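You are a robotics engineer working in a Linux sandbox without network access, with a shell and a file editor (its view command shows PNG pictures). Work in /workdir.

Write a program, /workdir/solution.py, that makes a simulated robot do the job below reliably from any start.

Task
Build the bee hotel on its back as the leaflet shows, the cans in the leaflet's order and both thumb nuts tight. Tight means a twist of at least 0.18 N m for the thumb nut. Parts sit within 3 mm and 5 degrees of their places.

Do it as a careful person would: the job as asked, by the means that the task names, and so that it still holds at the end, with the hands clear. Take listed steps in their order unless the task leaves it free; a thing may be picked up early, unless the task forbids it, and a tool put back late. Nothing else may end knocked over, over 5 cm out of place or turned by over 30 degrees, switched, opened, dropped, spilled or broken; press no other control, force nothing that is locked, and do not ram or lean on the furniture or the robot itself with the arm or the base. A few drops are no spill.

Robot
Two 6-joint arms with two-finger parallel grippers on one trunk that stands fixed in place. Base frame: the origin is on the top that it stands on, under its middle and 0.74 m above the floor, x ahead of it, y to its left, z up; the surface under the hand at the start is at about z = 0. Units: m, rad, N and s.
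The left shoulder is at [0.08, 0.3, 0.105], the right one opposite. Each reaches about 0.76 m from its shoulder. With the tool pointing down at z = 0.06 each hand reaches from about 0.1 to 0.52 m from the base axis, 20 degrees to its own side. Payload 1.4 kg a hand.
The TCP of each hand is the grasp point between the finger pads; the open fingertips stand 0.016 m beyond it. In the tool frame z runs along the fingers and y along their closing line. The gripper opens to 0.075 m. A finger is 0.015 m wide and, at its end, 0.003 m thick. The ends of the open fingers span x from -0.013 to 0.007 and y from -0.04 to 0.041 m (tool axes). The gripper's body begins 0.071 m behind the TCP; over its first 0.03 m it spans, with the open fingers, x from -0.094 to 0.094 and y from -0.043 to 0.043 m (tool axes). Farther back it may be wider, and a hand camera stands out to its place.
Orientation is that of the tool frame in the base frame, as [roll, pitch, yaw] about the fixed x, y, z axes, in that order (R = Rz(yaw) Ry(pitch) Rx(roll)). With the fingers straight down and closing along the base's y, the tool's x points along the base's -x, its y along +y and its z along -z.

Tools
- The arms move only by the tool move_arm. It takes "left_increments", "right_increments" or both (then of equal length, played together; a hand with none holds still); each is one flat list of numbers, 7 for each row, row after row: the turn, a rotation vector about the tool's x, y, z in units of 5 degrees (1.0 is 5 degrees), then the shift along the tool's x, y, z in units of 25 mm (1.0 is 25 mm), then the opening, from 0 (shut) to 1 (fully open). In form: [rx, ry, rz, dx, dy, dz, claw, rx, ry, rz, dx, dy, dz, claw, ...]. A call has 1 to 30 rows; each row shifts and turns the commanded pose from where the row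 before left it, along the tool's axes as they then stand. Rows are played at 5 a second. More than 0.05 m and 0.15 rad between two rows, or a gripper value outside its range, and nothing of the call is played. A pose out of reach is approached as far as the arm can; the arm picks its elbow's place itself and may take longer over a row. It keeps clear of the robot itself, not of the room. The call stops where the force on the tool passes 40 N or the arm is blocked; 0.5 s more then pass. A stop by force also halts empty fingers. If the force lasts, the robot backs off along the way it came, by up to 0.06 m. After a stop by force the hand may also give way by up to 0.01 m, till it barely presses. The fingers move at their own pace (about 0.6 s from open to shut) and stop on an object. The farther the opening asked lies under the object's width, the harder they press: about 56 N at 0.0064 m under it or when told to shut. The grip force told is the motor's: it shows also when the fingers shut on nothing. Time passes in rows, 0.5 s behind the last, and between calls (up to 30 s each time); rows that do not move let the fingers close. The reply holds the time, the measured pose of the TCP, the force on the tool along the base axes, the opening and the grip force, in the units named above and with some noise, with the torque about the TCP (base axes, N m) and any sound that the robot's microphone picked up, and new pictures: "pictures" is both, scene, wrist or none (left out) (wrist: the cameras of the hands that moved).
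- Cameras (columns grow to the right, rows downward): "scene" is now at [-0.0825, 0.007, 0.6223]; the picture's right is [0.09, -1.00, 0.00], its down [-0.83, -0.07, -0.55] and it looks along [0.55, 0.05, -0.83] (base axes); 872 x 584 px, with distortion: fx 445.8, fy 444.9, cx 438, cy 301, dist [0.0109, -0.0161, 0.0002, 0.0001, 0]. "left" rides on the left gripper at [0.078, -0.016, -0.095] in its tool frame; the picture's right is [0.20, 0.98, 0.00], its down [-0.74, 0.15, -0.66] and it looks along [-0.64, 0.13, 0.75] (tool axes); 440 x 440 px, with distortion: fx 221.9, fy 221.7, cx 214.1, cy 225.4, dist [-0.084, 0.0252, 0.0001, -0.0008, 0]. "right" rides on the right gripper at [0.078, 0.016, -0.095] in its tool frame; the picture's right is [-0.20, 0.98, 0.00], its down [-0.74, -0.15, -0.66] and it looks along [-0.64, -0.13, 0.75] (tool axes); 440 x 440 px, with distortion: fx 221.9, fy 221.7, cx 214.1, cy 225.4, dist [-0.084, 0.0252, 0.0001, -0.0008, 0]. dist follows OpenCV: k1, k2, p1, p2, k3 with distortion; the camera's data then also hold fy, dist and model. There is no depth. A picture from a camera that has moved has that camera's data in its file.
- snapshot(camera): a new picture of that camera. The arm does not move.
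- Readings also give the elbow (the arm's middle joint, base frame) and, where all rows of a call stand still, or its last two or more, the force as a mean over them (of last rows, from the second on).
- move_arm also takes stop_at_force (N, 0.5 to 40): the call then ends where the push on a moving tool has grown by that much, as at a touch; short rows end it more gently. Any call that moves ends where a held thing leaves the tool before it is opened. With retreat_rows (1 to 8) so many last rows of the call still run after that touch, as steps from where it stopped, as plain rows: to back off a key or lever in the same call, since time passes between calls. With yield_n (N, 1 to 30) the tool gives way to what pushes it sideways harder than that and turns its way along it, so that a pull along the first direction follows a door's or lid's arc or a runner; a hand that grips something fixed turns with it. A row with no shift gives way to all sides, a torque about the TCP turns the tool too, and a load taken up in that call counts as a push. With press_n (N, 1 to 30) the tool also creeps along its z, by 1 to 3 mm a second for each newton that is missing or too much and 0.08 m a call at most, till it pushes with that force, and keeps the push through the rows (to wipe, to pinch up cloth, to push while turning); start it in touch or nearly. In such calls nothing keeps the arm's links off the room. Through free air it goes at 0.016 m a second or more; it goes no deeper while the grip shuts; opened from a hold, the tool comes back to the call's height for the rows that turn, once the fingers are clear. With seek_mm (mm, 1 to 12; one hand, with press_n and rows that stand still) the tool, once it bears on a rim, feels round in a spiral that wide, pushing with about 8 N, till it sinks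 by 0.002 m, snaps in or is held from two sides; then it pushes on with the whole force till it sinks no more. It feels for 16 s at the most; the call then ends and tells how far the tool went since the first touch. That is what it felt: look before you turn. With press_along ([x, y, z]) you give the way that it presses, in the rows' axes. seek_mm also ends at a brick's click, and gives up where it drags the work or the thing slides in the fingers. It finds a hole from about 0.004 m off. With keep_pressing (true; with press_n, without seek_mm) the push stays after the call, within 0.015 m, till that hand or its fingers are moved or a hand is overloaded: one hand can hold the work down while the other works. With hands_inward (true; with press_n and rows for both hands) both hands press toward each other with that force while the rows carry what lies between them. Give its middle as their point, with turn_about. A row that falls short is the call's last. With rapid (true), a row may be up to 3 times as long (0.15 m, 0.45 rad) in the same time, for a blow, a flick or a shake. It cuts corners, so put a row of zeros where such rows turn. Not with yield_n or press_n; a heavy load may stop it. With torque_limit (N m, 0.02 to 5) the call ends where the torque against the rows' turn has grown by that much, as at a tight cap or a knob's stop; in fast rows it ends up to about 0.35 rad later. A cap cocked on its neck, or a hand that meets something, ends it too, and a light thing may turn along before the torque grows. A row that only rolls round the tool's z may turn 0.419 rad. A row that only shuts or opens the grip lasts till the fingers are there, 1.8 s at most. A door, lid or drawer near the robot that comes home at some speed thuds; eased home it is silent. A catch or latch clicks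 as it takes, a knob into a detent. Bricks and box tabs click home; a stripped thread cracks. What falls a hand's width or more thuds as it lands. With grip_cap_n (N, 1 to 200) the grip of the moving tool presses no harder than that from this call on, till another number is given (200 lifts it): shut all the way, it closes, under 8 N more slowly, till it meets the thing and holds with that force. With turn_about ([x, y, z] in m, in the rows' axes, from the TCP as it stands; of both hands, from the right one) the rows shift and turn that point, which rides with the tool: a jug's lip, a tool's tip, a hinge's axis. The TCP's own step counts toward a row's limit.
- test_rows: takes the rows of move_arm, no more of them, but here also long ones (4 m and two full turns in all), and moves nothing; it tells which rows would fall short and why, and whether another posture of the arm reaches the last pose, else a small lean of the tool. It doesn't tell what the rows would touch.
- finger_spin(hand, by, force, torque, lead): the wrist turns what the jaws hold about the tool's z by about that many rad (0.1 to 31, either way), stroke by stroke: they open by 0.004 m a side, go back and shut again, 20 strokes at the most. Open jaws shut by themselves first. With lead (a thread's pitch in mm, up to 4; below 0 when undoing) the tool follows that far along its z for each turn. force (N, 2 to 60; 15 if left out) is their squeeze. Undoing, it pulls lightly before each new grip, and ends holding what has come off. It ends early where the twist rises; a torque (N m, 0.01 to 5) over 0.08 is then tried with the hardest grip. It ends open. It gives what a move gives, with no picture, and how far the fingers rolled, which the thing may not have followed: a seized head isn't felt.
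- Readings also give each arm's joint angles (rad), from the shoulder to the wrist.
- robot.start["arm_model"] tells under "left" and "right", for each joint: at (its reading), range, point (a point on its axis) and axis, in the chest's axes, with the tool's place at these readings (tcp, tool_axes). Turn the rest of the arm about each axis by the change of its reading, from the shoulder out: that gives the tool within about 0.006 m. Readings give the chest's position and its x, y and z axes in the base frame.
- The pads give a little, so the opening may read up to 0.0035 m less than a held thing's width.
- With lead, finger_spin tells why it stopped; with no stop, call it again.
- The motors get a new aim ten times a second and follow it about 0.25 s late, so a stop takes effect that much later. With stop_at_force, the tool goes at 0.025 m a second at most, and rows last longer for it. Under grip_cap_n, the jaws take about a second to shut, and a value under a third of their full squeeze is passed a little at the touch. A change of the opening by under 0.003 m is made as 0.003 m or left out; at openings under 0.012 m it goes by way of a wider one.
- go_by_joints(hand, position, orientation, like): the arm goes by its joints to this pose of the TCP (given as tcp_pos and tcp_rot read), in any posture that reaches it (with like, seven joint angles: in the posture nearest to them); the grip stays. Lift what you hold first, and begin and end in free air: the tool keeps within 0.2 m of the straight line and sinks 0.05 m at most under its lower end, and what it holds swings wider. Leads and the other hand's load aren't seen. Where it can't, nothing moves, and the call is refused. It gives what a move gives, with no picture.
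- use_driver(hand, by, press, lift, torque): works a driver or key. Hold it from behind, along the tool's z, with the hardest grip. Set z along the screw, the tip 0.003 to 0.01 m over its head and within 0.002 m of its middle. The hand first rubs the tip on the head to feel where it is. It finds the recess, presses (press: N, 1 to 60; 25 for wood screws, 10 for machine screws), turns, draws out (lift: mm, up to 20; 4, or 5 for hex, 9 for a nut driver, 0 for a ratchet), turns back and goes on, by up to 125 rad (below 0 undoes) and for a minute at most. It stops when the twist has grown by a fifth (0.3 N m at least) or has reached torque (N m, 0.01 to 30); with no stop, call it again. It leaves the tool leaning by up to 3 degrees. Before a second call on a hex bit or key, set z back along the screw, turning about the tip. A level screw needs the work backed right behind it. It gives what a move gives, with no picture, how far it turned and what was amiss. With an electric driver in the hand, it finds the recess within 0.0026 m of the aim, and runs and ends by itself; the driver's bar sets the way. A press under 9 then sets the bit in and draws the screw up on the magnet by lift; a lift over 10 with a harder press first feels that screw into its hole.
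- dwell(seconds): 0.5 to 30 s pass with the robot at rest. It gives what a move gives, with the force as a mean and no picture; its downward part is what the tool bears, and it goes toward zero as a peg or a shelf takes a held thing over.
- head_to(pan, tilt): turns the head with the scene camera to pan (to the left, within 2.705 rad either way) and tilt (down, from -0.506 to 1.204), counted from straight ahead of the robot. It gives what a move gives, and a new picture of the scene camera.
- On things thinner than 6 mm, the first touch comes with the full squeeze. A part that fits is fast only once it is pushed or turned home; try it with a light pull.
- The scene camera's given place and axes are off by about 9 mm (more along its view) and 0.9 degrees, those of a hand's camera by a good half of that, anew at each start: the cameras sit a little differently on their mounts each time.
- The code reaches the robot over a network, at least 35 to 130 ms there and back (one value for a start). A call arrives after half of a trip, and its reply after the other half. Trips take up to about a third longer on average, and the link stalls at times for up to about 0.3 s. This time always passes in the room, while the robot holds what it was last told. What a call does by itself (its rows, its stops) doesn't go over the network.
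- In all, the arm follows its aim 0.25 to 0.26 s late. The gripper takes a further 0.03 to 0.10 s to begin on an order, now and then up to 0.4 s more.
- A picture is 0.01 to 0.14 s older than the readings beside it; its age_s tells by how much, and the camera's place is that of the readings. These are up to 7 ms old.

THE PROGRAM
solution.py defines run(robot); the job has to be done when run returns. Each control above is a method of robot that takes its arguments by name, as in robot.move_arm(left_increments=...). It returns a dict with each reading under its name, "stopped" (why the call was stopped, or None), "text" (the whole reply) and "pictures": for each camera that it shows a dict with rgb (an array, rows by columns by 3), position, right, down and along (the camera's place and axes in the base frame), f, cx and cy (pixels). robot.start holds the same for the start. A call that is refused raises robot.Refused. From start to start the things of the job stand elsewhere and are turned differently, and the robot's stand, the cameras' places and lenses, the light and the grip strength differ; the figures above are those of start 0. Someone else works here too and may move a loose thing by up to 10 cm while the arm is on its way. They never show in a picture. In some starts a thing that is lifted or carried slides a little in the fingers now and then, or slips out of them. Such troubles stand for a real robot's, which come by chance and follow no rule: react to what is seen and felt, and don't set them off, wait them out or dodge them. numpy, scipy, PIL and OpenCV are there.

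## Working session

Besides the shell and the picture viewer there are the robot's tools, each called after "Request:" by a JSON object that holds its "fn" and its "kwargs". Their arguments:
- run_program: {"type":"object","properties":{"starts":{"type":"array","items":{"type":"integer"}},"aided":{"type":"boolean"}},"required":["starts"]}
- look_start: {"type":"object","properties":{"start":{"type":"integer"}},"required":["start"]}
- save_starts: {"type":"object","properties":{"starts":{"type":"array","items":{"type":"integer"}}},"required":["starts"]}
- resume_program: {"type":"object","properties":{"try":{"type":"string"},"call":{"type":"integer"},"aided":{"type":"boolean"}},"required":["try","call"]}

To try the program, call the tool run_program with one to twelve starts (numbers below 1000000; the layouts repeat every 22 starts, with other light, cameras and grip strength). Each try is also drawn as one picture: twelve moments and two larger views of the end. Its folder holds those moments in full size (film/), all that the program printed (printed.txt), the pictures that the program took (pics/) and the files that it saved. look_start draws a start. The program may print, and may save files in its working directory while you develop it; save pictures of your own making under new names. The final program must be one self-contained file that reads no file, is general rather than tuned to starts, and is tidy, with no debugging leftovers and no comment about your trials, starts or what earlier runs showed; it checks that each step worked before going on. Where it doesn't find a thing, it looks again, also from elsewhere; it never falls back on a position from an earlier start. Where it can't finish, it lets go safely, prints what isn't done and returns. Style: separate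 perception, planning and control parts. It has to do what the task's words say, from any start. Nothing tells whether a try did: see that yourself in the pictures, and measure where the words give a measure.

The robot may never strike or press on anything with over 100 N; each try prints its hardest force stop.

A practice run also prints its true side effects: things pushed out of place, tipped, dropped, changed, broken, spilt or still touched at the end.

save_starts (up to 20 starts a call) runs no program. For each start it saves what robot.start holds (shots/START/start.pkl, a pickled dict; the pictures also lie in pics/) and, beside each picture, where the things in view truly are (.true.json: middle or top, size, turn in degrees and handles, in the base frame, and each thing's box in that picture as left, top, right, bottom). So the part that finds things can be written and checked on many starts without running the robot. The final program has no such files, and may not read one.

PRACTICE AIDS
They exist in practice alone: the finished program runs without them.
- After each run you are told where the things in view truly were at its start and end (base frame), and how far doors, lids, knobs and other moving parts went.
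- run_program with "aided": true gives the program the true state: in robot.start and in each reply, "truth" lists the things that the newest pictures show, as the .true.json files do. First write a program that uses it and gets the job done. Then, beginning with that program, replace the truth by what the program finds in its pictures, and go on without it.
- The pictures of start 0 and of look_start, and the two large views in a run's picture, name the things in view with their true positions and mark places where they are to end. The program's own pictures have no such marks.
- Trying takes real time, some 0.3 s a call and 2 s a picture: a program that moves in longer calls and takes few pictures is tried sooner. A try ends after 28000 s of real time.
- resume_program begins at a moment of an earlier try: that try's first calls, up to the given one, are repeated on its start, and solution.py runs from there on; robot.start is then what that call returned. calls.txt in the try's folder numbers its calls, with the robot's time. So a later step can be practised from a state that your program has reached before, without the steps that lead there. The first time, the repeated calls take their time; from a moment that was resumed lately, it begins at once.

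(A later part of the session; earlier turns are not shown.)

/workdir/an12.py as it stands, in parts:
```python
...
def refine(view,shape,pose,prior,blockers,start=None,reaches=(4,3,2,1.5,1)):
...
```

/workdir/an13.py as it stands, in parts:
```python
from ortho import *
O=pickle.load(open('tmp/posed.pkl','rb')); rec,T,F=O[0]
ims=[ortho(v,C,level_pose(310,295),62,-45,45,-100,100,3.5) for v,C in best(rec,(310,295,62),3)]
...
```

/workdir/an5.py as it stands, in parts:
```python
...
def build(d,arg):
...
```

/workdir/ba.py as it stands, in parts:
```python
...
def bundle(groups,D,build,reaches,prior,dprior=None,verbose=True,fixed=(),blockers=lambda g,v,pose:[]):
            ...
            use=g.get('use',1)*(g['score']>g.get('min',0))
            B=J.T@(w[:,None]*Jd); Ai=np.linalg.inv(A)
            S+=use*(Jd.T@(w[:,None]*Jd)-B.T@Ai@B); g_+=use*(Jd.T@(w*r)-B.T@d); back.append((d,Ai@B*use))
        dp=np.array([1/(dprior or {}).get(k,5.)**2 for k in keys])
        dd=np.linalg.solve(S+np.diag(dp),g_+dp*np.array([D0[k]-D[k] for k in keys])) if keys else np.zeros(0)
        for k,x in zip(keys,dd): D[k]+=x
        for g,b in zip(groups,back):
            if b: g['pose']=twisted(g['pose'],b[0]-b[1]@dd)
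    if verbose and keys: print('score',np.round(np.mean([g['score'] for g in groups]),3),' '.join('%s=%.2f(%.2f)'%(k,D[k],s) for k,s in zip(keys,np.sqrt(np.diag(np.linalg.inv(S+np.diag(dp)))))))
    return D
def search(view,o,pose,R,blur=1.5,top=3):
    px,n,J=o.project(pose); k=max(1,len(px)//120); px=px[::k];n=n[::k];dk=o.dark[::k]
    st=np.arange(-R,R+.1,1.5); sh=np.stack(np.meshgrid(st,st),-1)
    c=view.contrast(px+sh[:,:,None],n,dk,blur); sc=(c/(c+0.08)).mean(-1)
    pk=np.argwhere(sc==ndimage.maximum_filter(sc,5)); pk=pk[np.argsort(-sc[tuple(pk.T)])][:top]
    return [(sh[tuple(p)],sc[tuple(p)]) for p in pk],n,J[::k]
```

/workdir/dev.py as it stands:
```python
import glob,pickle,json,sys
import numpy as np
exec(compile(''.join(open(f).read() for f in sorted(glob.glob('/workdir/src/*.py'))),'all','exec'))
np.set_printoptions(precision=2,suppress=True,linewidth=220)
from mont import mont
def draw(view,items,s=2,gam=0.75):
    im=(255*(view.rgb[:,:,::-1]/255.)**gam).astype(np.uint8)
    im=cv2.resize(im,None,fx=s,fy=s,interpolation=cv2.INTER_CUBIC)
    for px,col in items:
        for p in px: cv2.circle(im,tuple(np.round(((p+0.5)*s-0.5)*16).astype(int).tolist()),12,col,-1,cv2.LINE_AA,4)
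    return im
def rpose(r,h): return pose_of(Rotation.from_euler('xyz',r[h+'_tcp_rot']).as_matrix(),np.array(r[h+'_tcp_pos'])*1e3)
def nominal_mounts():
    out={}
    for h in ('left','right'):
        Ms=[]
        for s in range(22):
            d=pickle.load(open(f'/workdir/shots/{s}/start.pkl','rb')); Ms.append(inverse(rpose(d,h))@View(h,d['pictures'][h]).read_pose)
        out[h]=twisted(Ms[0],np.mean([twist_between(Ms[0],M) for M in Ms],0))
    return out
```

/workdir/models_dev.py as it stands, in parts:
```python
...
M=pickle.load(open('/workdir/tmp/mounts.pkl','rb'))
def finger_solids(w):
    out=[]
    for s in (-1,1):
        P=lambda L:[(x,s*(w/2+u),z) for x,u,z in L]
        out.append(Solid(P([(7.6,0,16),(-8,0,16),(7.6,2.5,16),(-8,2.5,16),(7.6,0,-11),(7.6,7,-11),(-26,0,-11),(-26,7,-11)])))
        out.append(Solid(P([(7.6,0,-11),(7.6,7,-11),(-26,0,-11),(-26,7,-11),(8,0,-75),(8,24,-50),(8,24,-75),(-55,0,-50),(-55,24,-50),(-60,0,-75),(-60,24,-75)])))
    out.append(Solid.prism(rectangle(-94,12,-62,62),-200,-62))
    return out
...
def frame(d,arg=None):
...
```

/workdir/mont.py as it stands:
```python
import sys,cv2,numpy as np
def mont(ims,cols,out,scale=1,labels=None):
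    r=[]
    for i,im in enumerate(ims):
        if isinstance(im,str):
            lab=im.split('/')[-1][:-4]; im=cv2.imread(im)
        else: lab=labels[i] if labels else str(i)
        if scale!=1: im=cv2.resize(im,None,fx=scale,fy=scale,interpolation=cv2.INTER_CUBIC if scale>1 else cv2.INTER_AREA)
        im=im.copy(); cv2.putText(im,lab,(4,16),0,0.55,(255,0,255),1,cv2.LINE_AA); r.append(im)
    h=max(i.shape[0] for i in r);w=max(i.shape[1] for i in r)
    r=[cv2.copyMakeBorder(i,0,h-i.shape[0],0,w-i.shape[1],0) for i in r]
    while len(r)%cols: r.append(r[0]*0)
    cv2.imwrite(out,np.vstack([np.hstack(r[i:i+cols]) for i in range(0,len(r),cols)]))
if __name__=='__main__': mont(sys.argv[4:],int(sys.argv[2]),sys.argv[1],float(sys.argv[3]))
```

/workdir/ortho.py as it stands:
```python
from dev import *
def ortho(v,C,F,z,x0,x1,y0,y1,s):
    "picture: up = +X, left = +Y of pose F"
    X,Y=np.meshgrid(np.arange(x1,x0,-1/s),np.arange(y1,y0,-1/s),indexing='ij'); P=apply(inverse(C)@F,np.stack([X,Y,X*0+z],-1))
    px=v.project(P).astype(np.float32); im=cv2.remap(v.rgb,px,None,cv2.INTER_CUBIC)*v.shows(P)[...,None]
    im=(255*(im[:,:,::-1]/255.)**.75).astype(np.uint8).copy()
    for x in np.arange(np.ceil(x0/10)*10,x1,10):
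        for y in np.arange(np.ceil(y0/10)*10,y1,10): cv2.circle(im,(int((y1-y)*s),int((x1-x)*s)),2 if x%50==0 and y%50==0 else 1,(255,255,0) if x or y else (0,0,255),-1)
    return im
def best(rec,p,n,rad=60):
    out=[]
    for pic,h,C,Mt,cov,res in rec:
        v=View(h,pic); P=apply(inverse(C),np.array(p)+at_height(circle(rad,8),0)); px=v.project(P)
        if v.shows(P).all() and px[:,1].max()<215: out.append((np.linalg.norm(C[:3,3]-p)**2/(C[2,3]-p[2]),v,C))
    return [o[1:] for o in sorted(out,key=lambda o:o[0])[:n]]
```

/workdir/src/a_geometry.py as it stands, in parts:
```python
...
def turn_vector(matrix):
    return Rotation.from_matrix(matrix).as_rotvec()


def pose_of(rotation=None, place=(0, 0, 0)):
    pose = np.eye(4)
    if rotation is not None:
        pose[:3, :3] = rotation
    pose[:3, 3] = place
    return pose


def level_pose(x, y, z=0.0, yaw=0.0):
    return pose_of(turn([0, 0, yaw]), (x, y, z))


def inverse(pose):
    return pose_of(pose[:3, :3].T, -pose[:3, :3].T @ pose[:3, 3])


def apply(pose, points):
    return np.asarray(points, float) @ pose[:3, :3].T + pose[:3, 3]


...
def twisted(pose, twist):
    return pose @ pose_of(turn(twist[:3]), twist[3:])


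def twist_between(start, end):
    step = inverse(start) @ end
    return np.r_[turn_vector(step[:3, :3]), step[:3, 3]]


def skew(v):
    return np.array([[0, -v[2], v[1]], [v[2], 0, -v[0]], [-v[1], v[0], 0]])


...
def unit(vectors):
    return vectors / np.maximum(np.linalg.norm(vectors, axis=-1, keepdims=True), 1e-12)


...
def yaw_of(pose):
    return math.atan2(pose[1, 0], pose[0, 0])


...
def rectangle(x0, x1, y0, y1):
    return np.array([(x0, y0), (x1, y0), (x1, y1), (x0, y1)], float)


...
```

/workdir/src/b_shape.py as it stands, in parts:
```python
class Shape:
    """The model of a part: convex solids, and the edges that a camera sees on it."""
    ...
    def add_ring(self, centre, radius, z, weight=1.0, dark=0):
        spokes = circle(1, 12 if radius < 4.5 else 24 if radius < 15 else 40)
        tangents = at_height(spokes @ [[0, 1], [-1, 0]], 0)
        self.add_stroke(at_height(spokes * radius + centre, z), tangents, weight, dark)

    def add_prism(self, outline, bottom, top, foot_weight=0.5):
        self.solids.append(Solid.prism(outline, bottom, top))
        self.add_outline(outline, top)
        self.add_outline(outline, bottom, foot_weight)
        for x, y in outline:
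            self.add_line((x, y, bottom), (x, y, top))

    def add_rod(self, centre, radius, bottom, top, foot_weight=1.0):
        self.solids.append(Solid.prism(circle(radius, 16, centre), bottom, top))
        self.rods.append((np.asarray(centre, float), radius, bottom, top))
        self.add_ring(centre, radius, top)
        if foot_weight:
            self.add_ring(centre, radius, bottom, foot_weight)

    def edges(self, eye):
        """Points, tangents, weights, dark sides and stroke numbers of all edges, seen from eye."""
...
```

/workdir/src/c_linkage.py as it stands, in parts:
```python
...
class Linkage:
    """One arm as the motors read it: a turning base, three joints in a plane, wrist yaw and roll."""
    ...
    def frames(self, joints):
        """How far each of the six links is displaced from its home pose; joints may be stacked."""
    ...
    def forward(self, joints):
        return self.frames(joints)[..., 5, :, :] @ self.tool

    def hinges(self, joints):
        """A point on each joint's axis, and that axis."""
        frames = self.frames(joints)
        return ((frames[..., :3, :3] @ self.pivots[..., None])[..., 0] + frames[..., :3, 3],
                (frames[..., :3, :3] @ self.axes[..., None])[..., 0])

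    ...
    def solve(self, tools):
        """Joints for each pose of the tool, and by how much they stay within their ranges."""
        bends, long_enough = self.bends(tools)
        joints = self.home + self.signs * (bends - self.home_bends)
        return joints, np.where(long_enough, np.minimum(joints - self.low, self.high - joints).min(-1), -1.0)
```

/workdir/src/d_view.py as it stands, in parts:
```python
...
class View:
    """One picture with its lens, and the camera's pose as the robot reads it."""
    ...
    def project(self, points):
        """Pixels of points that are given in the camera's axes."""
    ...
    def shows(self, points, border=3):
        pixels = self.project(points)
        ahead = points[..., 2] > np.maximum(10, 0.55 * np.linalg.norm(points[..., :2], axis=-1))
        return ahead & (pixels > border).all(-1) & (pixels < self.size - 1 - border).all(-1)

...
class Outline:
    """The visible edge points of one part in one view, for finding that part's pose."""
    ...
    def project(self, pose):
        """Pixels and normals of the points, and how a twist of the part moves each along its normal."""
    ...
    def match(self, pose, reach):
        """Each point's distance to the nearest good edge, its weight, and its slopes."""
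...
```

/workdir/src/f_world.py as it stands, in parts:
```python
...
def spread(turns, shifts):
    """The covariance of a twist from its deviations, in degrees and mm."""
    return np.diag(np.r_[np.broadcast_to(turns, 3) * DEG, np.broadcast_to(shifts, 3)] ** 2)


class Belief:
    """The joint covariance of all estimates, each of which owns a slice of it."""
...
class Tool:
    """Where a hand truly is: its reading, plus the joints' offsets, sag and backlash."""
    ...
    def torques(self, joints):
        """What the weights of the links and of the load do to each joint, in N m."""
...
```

View /workdir/tmp/a.png

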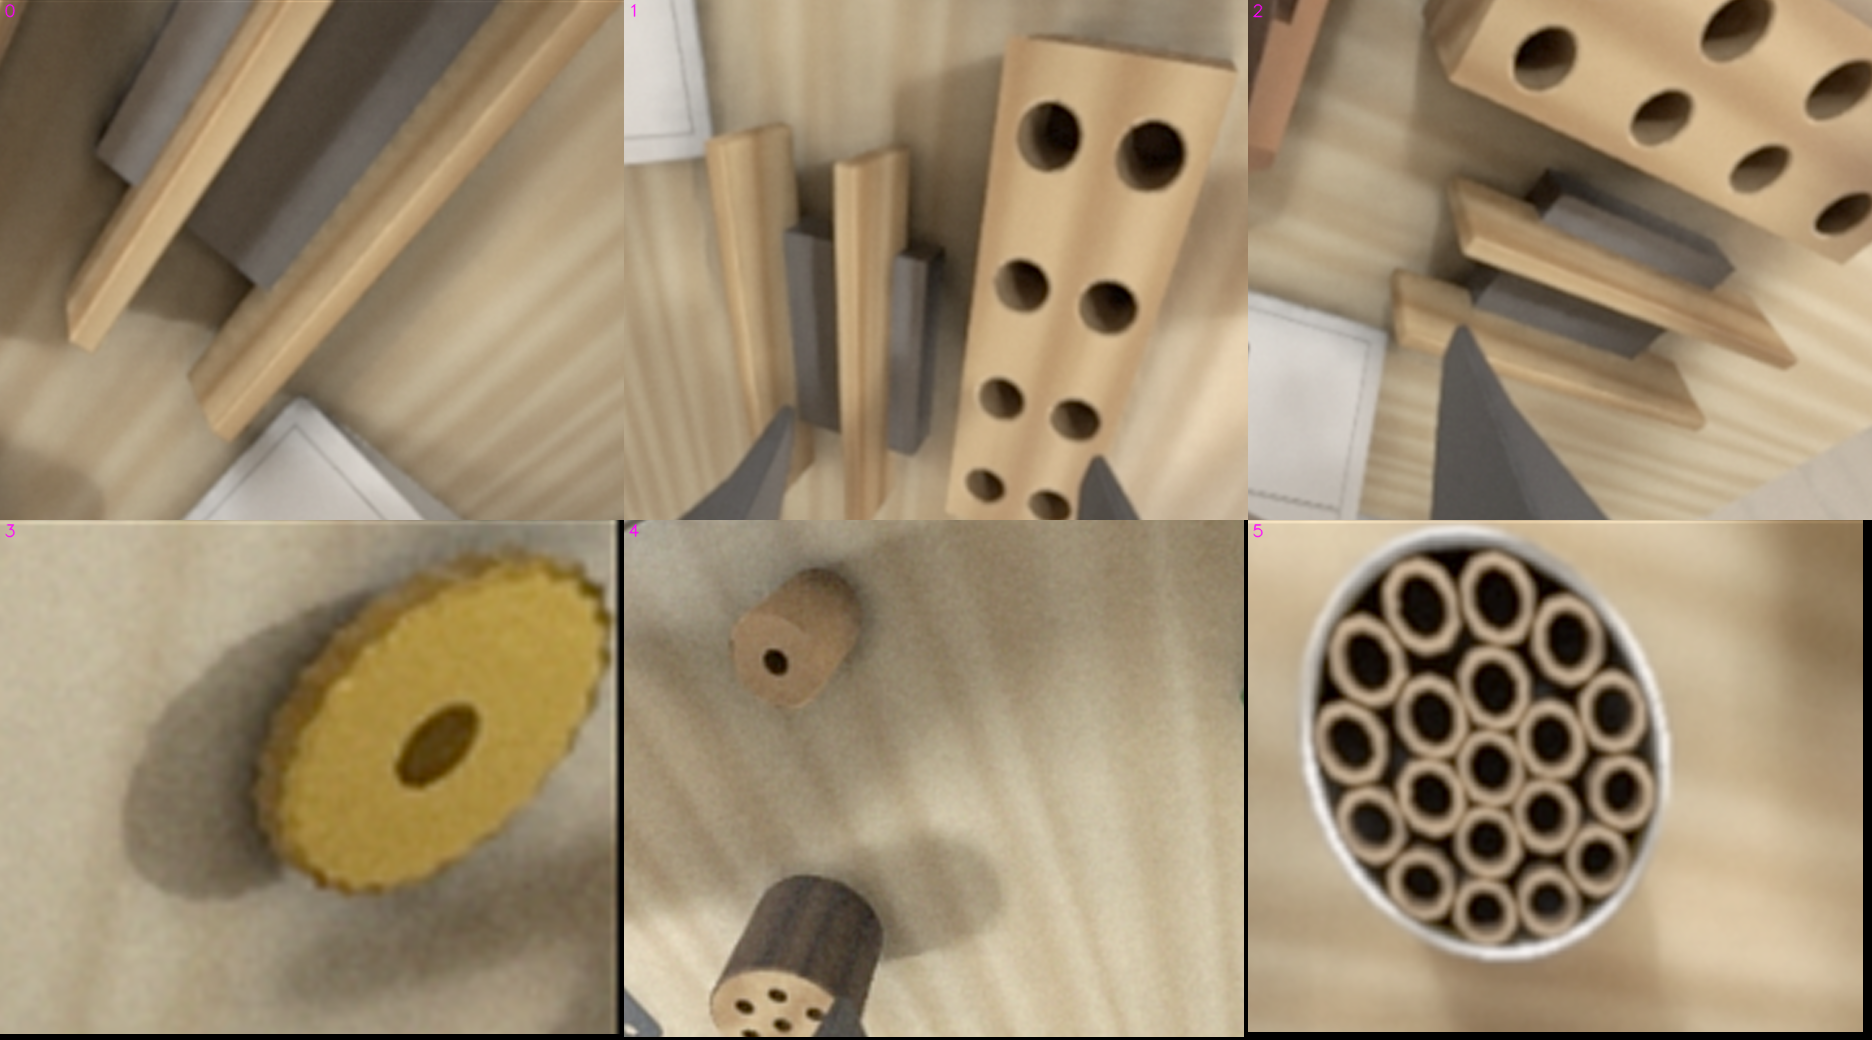

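```bash
cd /workdir; cat > mv.py <<'E'
from ortho import *
from models_dev import *
O=pickle.load(open('tmp/posed.pkl','rb')); FS=finger_solids(75)
VIEWS={s:[(View(h,pic),C,Mt) for pic,h,C,Mt,cov,res in O[s][0]] for s in O}
def mvfit(build,D,inst,reaches,fixed=(),minpts=40,maxd=300,vs=(.1,.4),prior=([1.5,1.5,10],[10,10,3]),show='tmp/a.png',nv=14,others=lambda s:[]):
    D=dict(D); D0=dict(D); keys=[k for k in D if k not in fixed]; P0=[p for s,p in inst]; P=list(P0); nk=len(keys); sel=[]
    sh=build(D); ctr=np.vstack([s.corners for s in sh.solids]).mean(0)
    for (s,_),p in zip(inst,P):
        c=[]
        for v,C,Mt in VIEWS[s]:
            pose=inverse(C)@p; bl=[(x,inverse(Mt),2.5) for x in FS]+[(x,inverse(C)@T,1) for x,T in others(s)]; dist=np.linalg.norm(apply(pose,ctr))
            if dist>maxd: continue
            n=len(Outline(v,sh,pose,bl).points)
            if n>=minpts: c.append((-n/dist,v,C,bl,np.zeros(6)))
        sel.append(sorted(c,key=lambda x:x[0])[:nv])
    for reach in reaches:
        sh=build(D); pert=[build({**D,k:D[k]+.01}) for k in keys]; N=nk+6*len(P); S=np.zeros((N,N)); g=np.zeros(N); back=[]; sc=[]; per={}
        for i,c in enumerate(sel):
            idx=np.r_[np.arange(nk),nk+6*i+np.arange(6)].astype(int)
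            for _,v,C,bl,e in c:
                pose=twisted(inverse(C)@P[i],e); o=Outline(v,sh,pose,bl)
                if len(o.points)<5: continue
                r,tr,J=o.match(pose,reach); eye=inverse(pose)[:3,3]; n0=len(sh.edges(eye)[0])
                cols=[]
                for p in pert:
                    Q=p.edges(eye)[0]; cols.append(((Q[o.kept]-o.points)/.01*J[:,3:]).sum(1) if len(Q)==n0 else 0*r)
                G=np.c_[np.array(cols).reshape(nk,len(r)).T,J]; w=4*tr*o.weights/(1+(r/(.5*reach))**2)**2
                Pi=np.linalg.inv(spread(*vs)); Ai=np.linalg.inv(J.T@(w[:,None]*J)+Pi); B=J.T@(w[:,None]*G); d=Ai@(J.T@(w*r)-Pi@e)
                S[np.ix_(idx,idx)]+=G.T@(w[:,None]*G)-B.T@Ai@B; g[idx]+=G.T@(w*r)-B.T@d; back.append((e,d,Ai@B,idx)); q=tr*np.exp(-.5*(r/.6)**2); sc.append(q.mean())
                for k,x in zip(o.strokes,q): per.setdefault(k,[]).append(x)
            Pi=np.linalg.inv(spread(*prior)); j=idx[nk:]; S[np.ix_(j,j)]+=Pi; g[j]+=Pi@twist_between(P[i],P0[i])
        S[:nk,:nk]+=np.eye(nk)/25; g[:nk]+=np.array([D0[k]-D[k] for k in keys])/25; x=np.linalg.solve(S,g)
        for k,a in zip(keys,x): D[k]+=a
        P=[twisted(p,x[nk+6*i:nk+6*i+6]) for i,p in enumerate(P)]
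        for e,d,K,idx in back: e+=d-K@x[idx]
    print('score',np.percentile(sc,[10,50,90]),len(sc),' '.join('%s=%.2f(%.2f)'%(k,D[k],s) for k,s in zip(keys,np.sqrt(np.diag(np.linalg.inv(S))))))
    print(' strokes',' '.join('%d:%.2f'%(k,np.mean(per[k])) for k in sorted(per)[:26]))
    for (s,_),p,p0,c in zip(inst,P,P0,sel): print('  ',s,len(c),p[:3,3],'d',p[:3,3]-p0[:3,3],'up',p[:2,2]/DEG,'yaw %.1f'%(yaw_of(p)/DEG))
    ims=[]; sh=build(D)
    for i,c in enumerate(sel):
        for _,v,C,bl,e in c[:2]:
            pose=twisted(inverse(C)@P[i],e); px=Outline(v,sh,pose,bl).project(pose)[0]; m=(px.min(0)+px.max(0))/2; R=max(40,(px.max(0)-px.min(0)).max()/2+8); k=3
            im=cv2.getRectSubPix(draw(v,[(px,(0,0,255))],k),(int(2*R*k),)*2,tuple(m*k)); ims.append(cv2.resize(im,(380,380),interpolation=cv2.INTER_AREA))
    for vv in VIEWS.values():
        for v,_,_ in vv: v.gradients={}
    return D,P,ims
def truth(name,ss=(0,1,10)):
    off={0:(2,0),1:(-4,-4),10:(-9,-3)}
    return [(s,level_pose(t['centre'][0]*1e3+off[s][0],t['centre'][1]*1e3+off[s][1],0,(t['yaw']+90)*DEG)) for s in ss for t in O[s][1] if name in t['name']]
E
cat > an15.py <<'E'
from mv import *
def block(d):
    s=Shape(); s.add_prism(rectangle(-d['w'],d['w'],-d['l'],d['l']),0,d['h'])
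    for x in (-1,1):
        for y in (-3,-1,1,3): s.add_ring((x*d['px'],y*d['py']),d['r'],d['h'],dark=1)
    return s
R=[6,6,5,4,4,3,3,2,2,1.5,1.5,1,1]
D,P,i1=mvfit(block,dict(w=28,l=84,h=62,px=13.5,py=21,r=8.5),truth('cane block',(0,1)),R,minpts=150)
def rack(d):
    s=Shape(); s.add_prism(rectangle(-d['w'],d['w'],-d['l'],d['l']),0,d['h'])
    for x in (-1,1):
        for y in (-3,-1,1,3): s.add_rod((x*d['px'],y*d['py']),d['r'],d['h'],d['t'],0); s.add_ring((x*d['px'],y*d['py']),d['ri'],d['t'],dark=1)
    return s
inst=[]
for s in (0,1,10):
    c=[p for _,p in truth('bamboo',(s,))]; inst.append((s,pose_of(c[0][:3,:3],np.mean([p[:3,3] for p in c],0))))
D,P,i2=mvfit(rack,dict(w=41,l=90,h=26,px=21,py=22,r=8,ri=5,t=78),inst,R,minpts=200)
mont((i1+i2)[:10],5,'tmp/a.png')
E
time python3 an15.py
```

```text
score [0.74 0.8  0.84] 28 w=28.16(0.03) l=83.99(0.06) h=60.70(0.15) px=13.43(0.02) py=20.95(0.02) r=8.46(0.01)
 strokes 0:0.75 1:0.55 2:0.71 3:0.51 4:0.70 5:0.69 6:0.84 7:0.56 8:0.84 9:0.69 10:0.82 11:0.61 12:0.91 13:0.91 14:0.90 15:0.90 16:0.89 17:0.90 18:0.89 19:0.90
   0 14 [312.1  295.64   3.58] d [0.1  0.64 3.58] up [ 0.31 -0.34] yaw -0.1
   1 14 [333.79 215.73   0.26] d [0.79 0.73 0.26] up [ 0.33 -0.29] yaw -158.7
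score [0.31 0.73 0.78] 42 w=39.98(0.03) l=89.85(0.06) h=25.85(0.16) px=20.96(0.01) py=21.96(0.01) r=7.73(0.01) ri=4.83(0.01) t=77.92(0.16)
 strokes 0:0.60 1:0.67 2:0.76 3:0.42 4:0.40 5:0.46 6:0.29 7:0.62 8:0.66 9:0.64 10:0.72 11:0.66 12:0.34 13:0.73 14:0.40 15:0.72 16:0.38 17:0.72 18:0.38 19:0.75 20:0.32 21:0.68 22:0.31 23:0.77 24:0.34 25:0.77
   0 14 [ 214.21 -154.76    0.74] d [-1.29  1.74  0.74] up [ 0.79 -0.42] yaw 1.0
   1 14 [ 312.14 -226.92   -2.44] d [-1.23 -0.29 -2.44] up [ 0.67 -0.2 ] yaw -5.8
   10 14 [ 262.81 -228.49   -3.65] d [-2.19 -0.49 -3.65] up [ 1.58 -0.8 ] yaw -5.9
real	0m11.752s
user	0m10.575s
sys	0m1.274s
```

View /workdir/tmp/a.png

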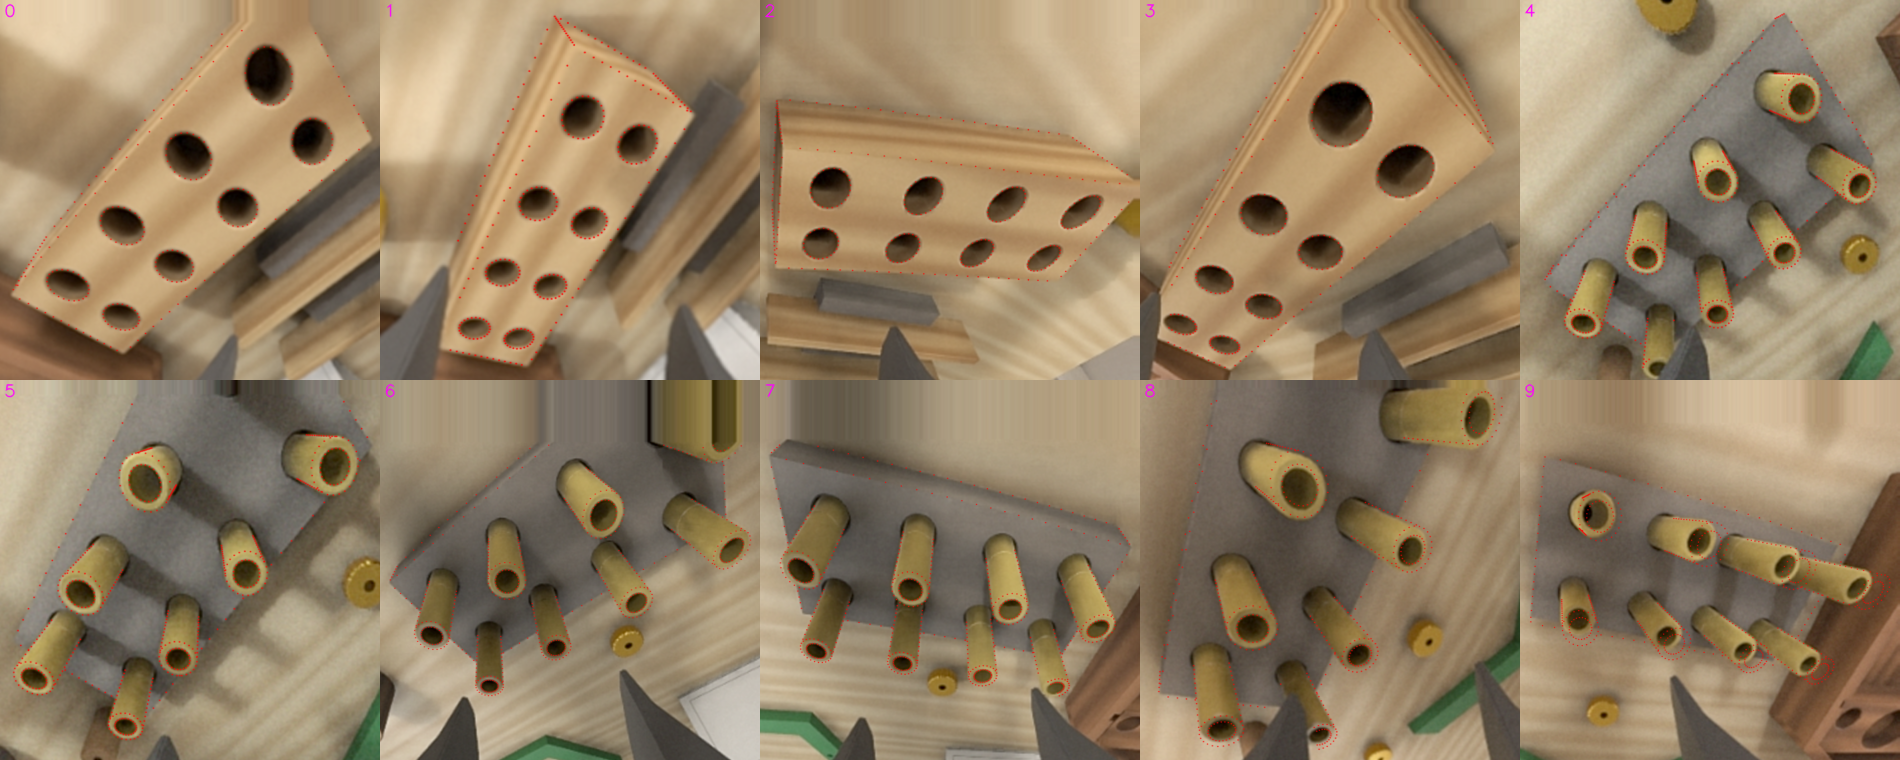

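```bash
cd /workdir; cat > an16.py <<'E'
from mv import *
from an12 import refine
FD2,_=pickle.load(open('tmp/frameviews.pkl','rb')); _,MT=pickle.load(open('tmp/fingers.pkl','rb'))
def block():
    s=Shape(); s.add_prism(rectangle(-28,28,-84,84),0,62,.1)
    for x in (-1,1):
        for y in (-3,-1,1,3): s.add_ring((x*13.44,y*21),8.47,62,dark=1)
    return s
def rack():
    s=Shape(); s.add_prism(rectangle(-40,40,-90,90),0,26,.1)
    for x in (-1,1):
        for y in (-3,-1,1,3): s.add_rod((x*21,y*22),7.73,26,78,0); s.add_ring((x*21,y*22),4.83,78,dark=1)
    return s
out=[]
for s in (0,1,10):
    L=pickle.load(open(f'runs/005_start{s}/log.pkl','rb')); c=[p for _,p in truth('bamboo',(s,))]
    objs=[('frame',frame(FD2),O[s][2]),('block',block(),truth('cane block',(s,))[0][1]),('rack',rack(),pose_of(c[0][:3,:3],np.mean([p[:3,3] for p in c],0)))]
    for k,(r,(v,C,Mt)) in enumerate(zip(L[21:],VIEWS[s])):
        h=r['hand']; bl=[(x,inverse(Mt),2.5) for x in FS]
        for n,sh,F in objs:
            pose=inverse(C)@F; o=Outline(v,sh,pose,bl)
            if len(o.points)<150 or np.linalg.norm(pose[:3,3])>380: continue
            S=spread(3,15); starts=[pose]
            if n!='frame': cands,nn,J=search(v,o,pose,15,top=2); starts+=[twisted(pose,np.linalg.solve(J.T@J+np.linalg.inv(S),J.T@(nn@shf))) for shf,sc in cands]
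            f=max([refine(v,sh,pose,S,bl,p,(5,4,3,2,1.5,1)) or (0,0,0) for p in starts],key=lambda f:f[2])
            if f[2]>0.66: f=refine(v,sh,f[0],S,bl,None,(1.5,1,1)); out.append(dict(s=s,h=h,k=k,n=n,pose=f[0],cov=np.linalg.inv(f[1]+np.linalg.inv(S)),F=F,Tr=v.read_pose@inverse(M[h]),Mt=MT[s,h],dir=np.sign(r['qc']-r['qprev']),start={a:L[0][a] for a in ('arm_model','chest position')}))
        v.gradients={}
    del L
pickle.dump(out,open('tmp/multi.pkl','wb'))
for s in (0,1,10):
  for n in ('frame','block','rack'):
    for h in M:
        g=[o for o in out if (o['s'],o['n'],o['h'])==(s,n,h)]
        if not g: continue
        E=[VIEWS[s][o['k']][1]@o['pose'] for o in g]; E=np.array([np.r_[e[:3,3],e[:2,2]/DEG,yaw_of(e)/DEG] for e in E]); print(s,n,h,len(g),np.median(E,0),E.std(0))
  print([(t['name'][:6],t['centre'][:2],t['yaw']) for t in O[s][1] if 'cane' in t['name'] or 'frame' in t['name']])
E
time python3 an16.py
```

```text
0 frame left 51 [333.18  76.55   1.02   1.11  -0.38   2.61] [0.12 0.15 0.29 0.22 0.16 0.07]
0 frame right 42 [333.32  76.48   0.69   1.07  -0.46   2.6 ] [0.14 0.14 0.15 0.09 0.08 0.05]
0 block left 24 [311.97 295.84   2.09   0.51  -0.34  -0.07] [0.4  0.34 0.46 0.34 0.18 0.07]
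0 block right 6 [312.41 296.21   1.41   0.83  -0.32  -0.11] [0.26 0.73 0.25 0.2  0.12 0.17]
0 rack left 3 [ 214.47 -154.66    1.51    0.83   -0.31    1.14] [0.04 0.18 0.16 0.08 0.12 0.03]
0 rack right 15 [ 214.55 -155.14    0.63    0.8    -0.44    1.09] [0.6  0.47 0.56 0.11 0.09 0.1 ]
[('bee ho', [0.332, 0.076], -87.0), ('cane b', [0.31, 0.295], -90.0), ('bamboo', [0.191, -0.091], -89.0), ('bamboo', [0.233, -0.09], -89.0), ('bamboo', [0.192, -0.135], -89.0), ('bamboo', [0.234, -0.134], -89.0), ('bamboo', [0.193, -0.179], -89.0), ('bamboo', [0.235, -0.178], -89.0), ('bamboo', [0.194, -0.223], -89.0), ('bamboo', [0.236, -0.222], -89.0)]
1 frame left 50 [380.28  -0.52  -1.73   0.73  -0.15  -0.52] [0.15 0.17 0.19 0.09 0.15 0.04]
1 frame right 45 [379.93  -0.98  -1.89   0.75  -0.3   -0.6 ] [0.24 0.27 0.27 0.09 0.1  0.07]
1 block left 26 [ 333.84  215.85   -1.26    0.35   -0.23 -158.73] [0.37 0.41 0.49 0.28 0.24 0.08]
1 block right 3 [ 334.28  215.62   -1.04    0.34   -0.43 -158.82] [0.3  0.24 0.24 0.23 0.12 0.07]
1 rack left 6 [ 313.47 -225.56   -2.49    0.68   -0.25   -5.78] [0.16 0.2  0.41 0.05 0.16 0.08]
1 rack right 37 [ 312.38 -226.25   -2.73    0.67   -0.21   -5.81] [0.67 0.91 0.39 0.12 0.11 0.08]
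[('bee ho', [0.384, 0.003], -90.0), ('cane b', [0.337, 0.219], 111.0), ('bamboo', [0.303, -0.155], -96.0), ('bamboo', [0.345, -0.159], -96.0), ('bamboo', [0.299, -0.199], -96.0), ('bamboo', [0.34, -0.203], -96.0), ('bamboo', [0.294, -0.242], -96.0), ('bamboo', [0.336, -0.247], -96.0), ('bamboo', [0.29, -0.286], -96.0), ('bamboo', [0.332, -0.29], -96.0)]
10 frame left 46 [318.12  -1.55  -5.33   1.56  -1.12   0.28] [0.11 0.18 0.22 0.09 0.14 0.04]
10 frame right 46 [317.65  -1.78  -6.02   1.52  -0.94   0.25] [0.27 0.48 0.31 0.12 0.15 0.09]
10 block left 12 [354.5  278.91  -1.54   1.16  -1.13  12.33] [0.63 0.84 0.74 0.34 0.3  0.21]
10 rack left 5 [ 263.52 -227.03   -9.35    1.47   -1.12   -5.87] [0.15 0.17 0.28 0.15 0.1  0.06]
10 rack right 32 [ 262.66 -227.16   -8.52    1.45   -0.92   -5.93] [0.46 1.21 0.68 0.15 0.17 0.1 ]
[('bee ho', [0.327, 0.001], -89.0), ('cane b', [0.361, 0.282], -77.0), ('bamboo', [0.259, -0.157], -95.0), ('bamboo', [0.301, -0.161], -95.0), ('bamboo', [0.255, -0.201], -95.0), ('bamboo', [0.297, -0.205], -95.0), ('bamboo', [0.251, -0.245], -95.0), ('bamboo', [0.293, -0.249], -95.0), ('bamboo', [0.247, -0.289], -95.0), ('bamboo', [0.289, -0.293], -95.0)]
real	0m31.720s
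user	0m29.246s
sys	0m2.392s
```

```bash
cd /workdir; cat > an17.py <<'E'
from dev import *
from scipy.optimize import minimize
from scipy.linalg import block_diag,cho_factor,cho_solve
G=pickle.load(open('tmp/multi.pkl','rb')); O=pickle.load(open('tmp/posed.pkl','rb')); data=[]
for s in (0,1,10):
    gs=[g for g in G if g['s']==s and not (s==10 and g['n']=='block')]; tl={h:Tool(Belief(),Linkage(gs[0]['start'],h),None) for h in ('left','right')}
    T=O[s][1]; tr=lambda n:[t for t in T if n in t['name']]
    F={n:level_pose(*np.mean([t['centre'][:2] for t in tr(k)],0)*1e3,0,(tr(k)[0]['yaw']+90)*DEG) for n,k in (('frame','frame'),('block','cane block'),('rack','bamboo'))}
    F['frame'][2,3]=1.0; off={h:np.zeros(6) for h in tl}
    for it in range(2):
        A=[];y=[];Cs=[];Js=[]
        for g in gs:
            h=g['h']; L=tl[h].linkage; q=L.solve(g['Tr'])[0]; Tq=L.forward(q+off[h]); P,AX=L.hinges(q+off[h]); tau=tl[h].torques(q)
            Tm=F[g['n']]@inverse(g['pose'])@inverse(g['Mt']); R=Tq[:3,:3]
            W=lambda p:np.block([[np.eye(3),np.zeros((3,3))],[-skew(Tq[:3,3]-p)*DEG,np.eye(3)]])
            Jq=np.array([W(P[j])[:,:3]@AX[j] for j in range(6)]).T
            y.append(np.r_[turn_vector(Tm[:3,:3]@R.T)/DEG,Tm[:3,3]-Tq[:3,3]]+Jq@off[h]/DEG); c={}; fr=L.frames(q)
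            for j in range(6):
                c[f'off{j}']=Jq[:,[j]]; c[f'back{j}']=Jq[:,[j]]*g['dir'][j]; c[f'h1_{j}']=Jq[:,[j]]*[np.sin(q[j]),np.cos(q[j])]; c[f'h2_{j}']=Jq[:,[j]]*[np.sin(2*q[j]),np.cos(2*q[j])]
                if 0<j<5: c[f'comp{j}']=Jq[:,[j]]*tau[j]
                if 2<j<5: c[f'sgn{j}']=Jq[:,[j]]*np.tanh(tau[j]/.05)
                if j>0: c[f'mis{j}']=W(P[j])[:,:3]@fr[j-1][:3,:3]@np.eye(3)[:,np.abs(L.axes[j])<.5]
            c['toolR']=np.vstack([R,0*R]); c['toolT']=np.vstack([0*R,R]); Wb=W(L.base); c['baseR']=Wb[:,:2]; c['baseT']=Wb[:,3:]
            c['len']=np.array([np.r_[0,0,0,unit(P[j+1]-P[j])] for j in (1,2)]).T
            c={k:np.hstack([x*(h=='left'),x*(h=='right')]) for k,x in c.items()}
            c['rootR']=W(np.zeros(3))[:,:2]; c['rootT']=W(np.zeros(3))[:,2:]
            Fg=F[g['n']]; c['obj']=np.hstack([W(Fg[:3,3])[:,2:]*(g['n']==n) for n in F]); c['objtilt']=np.hstack([W(Fg[:3,3])[:,:2]*(g['n']==n) for n in F])
            A.append(c); Ad=W(Fg[:3,3])@np.diag([1/DEG]*3+[1]*3)@block_diag(Fg[:3,:3],Fg[:3,:3]); Cs.append(Ad@g['cov']@Ad.T); Js.append(Jq)
        names=list(A[0]); X={n:np.vstack([a[n] for a in A]) for n in names}; y=np.concatenate(y)
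        o=np.linalg.lstsq(np.hstack([X[f'off{j}'] for j in range(6)]),y,rcond=None)[0].reshape(6,2)*DEG; off=dict(left=o[:,0],right=o[:,1])
    data.append((X,y,Cs,Js))
extra=['meas']+[f'slack{j}' for j in range(6)]; sig={n:0.3 for n in names}; sig.update({e:.05 for e in extra}); sig['meas']=1.; allk=names+extra
blocks=[{'meas':np.array(Cs),**{f'slack{j}':np.array([np.outer(J[:,j],J[:,j]) for J in Js]) for j in range(6)}} for X,y,Cs,Js in data]
def solve(s2,X,y,b):
    S=sum(s2[k]*X[k]@X[k].T for k in names)+block_diag(*sum(s2[k]*b[k] for k in extra)); L=cho_factor(S); Si=cho_solve(L,np.eye(len(y))); return L,Si,Si@y
def f(l):
    s2=dict(zip(allk,np.exp(2*l))); nll=0; g=np.zeros(len(l))
    for (X,y,Cs,Js),b in zip(data,blocks):
        L,Si,a=solve(s2,X,y,b); nll+=.5*y@a+np.log(np.diag(L[0])).sum(); Q=Si-np.outer(a,a); Qb=np.array([Q[i:i+6,i:i+6] for i in range(0,len(y),6)])
        g+=[s2[k]*((X[k]*(Q@X[k])).sum() if k in X else (Qb*b[k]).sum()) for k in allk]
    return nll,g
r=minimize(f,np.log([sig[k] for k in allk]),jac=True,method='L-BFGS-B',options=dict(maxiter=60),bounds=[(-6,3) if k!='obj' else (-2,-.7) for k in allk])
s=dict(zip(allk,np.exp(r.x))); print(r.fun,' '.join('%s=%.3f'%kv for kv in s.items() if kv[1]>0.01)); al=[solve({k:x*x for k,x in s.items()},X,y,b)[2] for (X,y,_,_),b in zip(data,blocks)]
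for n in names:
    if s[n]>0.06: print(n,[(s[n]**2*X[n].T@a).round(2).tolist() for (X,*_),a in zip(data,al)])
E
time python3 an17.py
```

```text
-3447.3761947701987 off0=0.156 back0=0.154 h1_0=0.035 off1=0.364 back1=0.035 h1_1=0.049 h2_1=0.011 comp1=0.061 mis1=0.052 off2=0.046 back2=0.013 h1_2=0.061 h2_2=0.039 comp2=0.038 off3=1.538 back3=0.011 h1_3=0.020 h2_3=0.048 comp3=0.288 sgn3=0.195 off4=1.171 back4=0.058 h1_4=0.097 h2_4=0.098 comp4=0.718 sgn4=0.046 mis4=0.010 off5=2.491 back5=0.037 h1_5=0.022 h2_5=0.012 mis5=0.014 toolR=0.086 toolT=0.881 baseR=0.115 baseT=2.417 len=0.540 rootR=0.805 rootT=3.693 obj=0.317 objtilt=0.126 meas=0.945 slack0=0.036 slack1=0.024 slack3=0.027 slack4=0.025 slack5=0.017
off0 [[0.06, -0.02], [-0.06, -0.11], [-0.06, -0.21]]
back0 [[-0.14, -0.16], [-0.15, -0.15], [-0.14, -0.16]]
off1 [[0.33, 0.72], [0.09, 0.12], [0.2, 0.25]]
comp1 [[0.08, 0.06], [0.05, 0.06], [0.06, 0.05]]
h1_2 [[-0.02, -0.04, -0.02, -0.02], [0.0, -0.07, 0.02, -0.04], [0.03, -0.03, 0.01, -0.02]]
off3 [[-1.63, -1.22], [0.28, 1.49], [0.92, 2.61]]
comp3 [[0.21, 0.29], [0.29, 0.31], [0.24, 0.34]]
sgn3 [[0.11, 0.13], [0.25, 0.13], [0.05, 0.27]]
off4 [[1.64, -1.38], [-1.41, 1.14], [0.05, -0.35]]
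h1_4 [[-0.01, 0.05, 0.0, -0.02], [-0.01, 0.02, 0.01, 0.05], [0.0, 0.0, -0.0, -0.01]]
h2_4 [[0.11, 0.08, -0.02, -0.04], [0.04, -0.0, 0.12, -0.03], [0.0, -0.01, -0.02, -0.0]]
comp4 [[0.6, 0.87], [0.65, 0.13], [0.46, 0.98]]
off5 [[2.63, 1.98], [2.59, -0.36], [1.88, -3.97]]
toolR [[0.05, -0.07, -0.0, -0.02, -0.15, -0.0], [0.11, -0.06, -0.01, -0.01, -0.13, -0.0], [0.1, -0.06, -0.0, 0.0, -0.11, -0.01]]
toolT [[-0.89, 0.01, 0.56, -0.9, 0.49, 0.21], [-2.83, 0.31, -0.76, -0.86, 0.32, 0.43], [-0.68, 0.1, 0.33, -0.73, 0.38, 0.39]]
baseR [[0.04, -0.01, -0.05, -0.02], [0.02, 0.14, -0.03, -0.16], [-0.07, -0.1, 0.06, 0.07]]
baseT [[-2.27, 0.94, -0.03, 1.7, -1.66, -0.81], [0.13, 0.75, -0.01, 1.83, 0.31, -0.98], [-1.42, -1.87, -0.17, 5.33, 2.1, -1.52]]
len [[-0.44, 0.1, -0.35, -0.1], [-0.68, -0.26, -0.66, 0.12], [-0.83, -0.52, -0.83, -0.26]]
rootR [[-0.03, -1.39], [0.15, -0.76], [0.11, -1.14]]
rootT [[-0.26, -1.34, -1.68, -1.96], [0.39, 4.57, 2.47, -2.32], [0.09, 9.14, 0.53, -3.97]]
obj [[0.25, 0.19, 0.32, 0.42, -0.07, -0.03, -0.02, -0.15, -0.24, -0.16, -0.31, -0.29], [0.4, 0.19, 0.3, 0.33, -0.39, -0.07, -0.07, -0.05, -0.37, -0.08, -0.22, -0.3], [0.16, 0.21, 0.06, 0.21, 0.0, 0.0, 0.0, 0.0, 0.31, -0.14, -0.06, -0.24]]
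objtilt [[-0.06, -0.18, -0.01, 0.23, -0.03, 0.01], [-0.02, -0.14, -0.12, 0.2, -0.0, -0.03], [-0.09, -0.05, 0.0, 0.0, -0.06, 0.03]]
real	0m47.301s
user	1m30.941s
sys	0m1.096s
```

```bash
cd /workdir; cat > an18.py <<'E'
from mv import *
ims=[]
for s in (0,1):
    acc=[]
    for v,C,Mt in VIEWS[s]:
        if C[1,3]>100: continue
        X,Y=np.meshgrid(np.arange(560,60,-1.),np.arange(100,-520,-1.),indexing='ij'); P=apply(inverse(C),np.stack([X,Y,X*0+10],-1)); px=v.project(P).astype(np.float32)
        im=cv2.remap(v.rgb,px,None,cv2.INTER_LINEAR).astype(np.float16); im[~(v.shows(P)&(px[...,1]<200)&(np.linalg.norm(P,axis=-1)<380))]=np.nan; acc.append(im)
    m=np.nan_to_num(np.nanmedian(np.array(acc[::2]).astype(np.float32),0)).astype(np.uint8)[:,:,::-1]; m=cv2.resize(m,None,fx=1.4,fy=1.4)
    for x in range(100,560,50):
        for y in range(-500,100,50): cv2.putText(m,'.%d,%d'%(x,y) if x%100==0 and y%100==0 else '.',(int((100-y)*1.4),int((560-x)*1.4)),0,.35,(255,255,0))
    ims.append(m)
mont(ims,2,'tmp/a.png')
E
python3 an18.py 2>/dev/null
```

```text
(no output)
```

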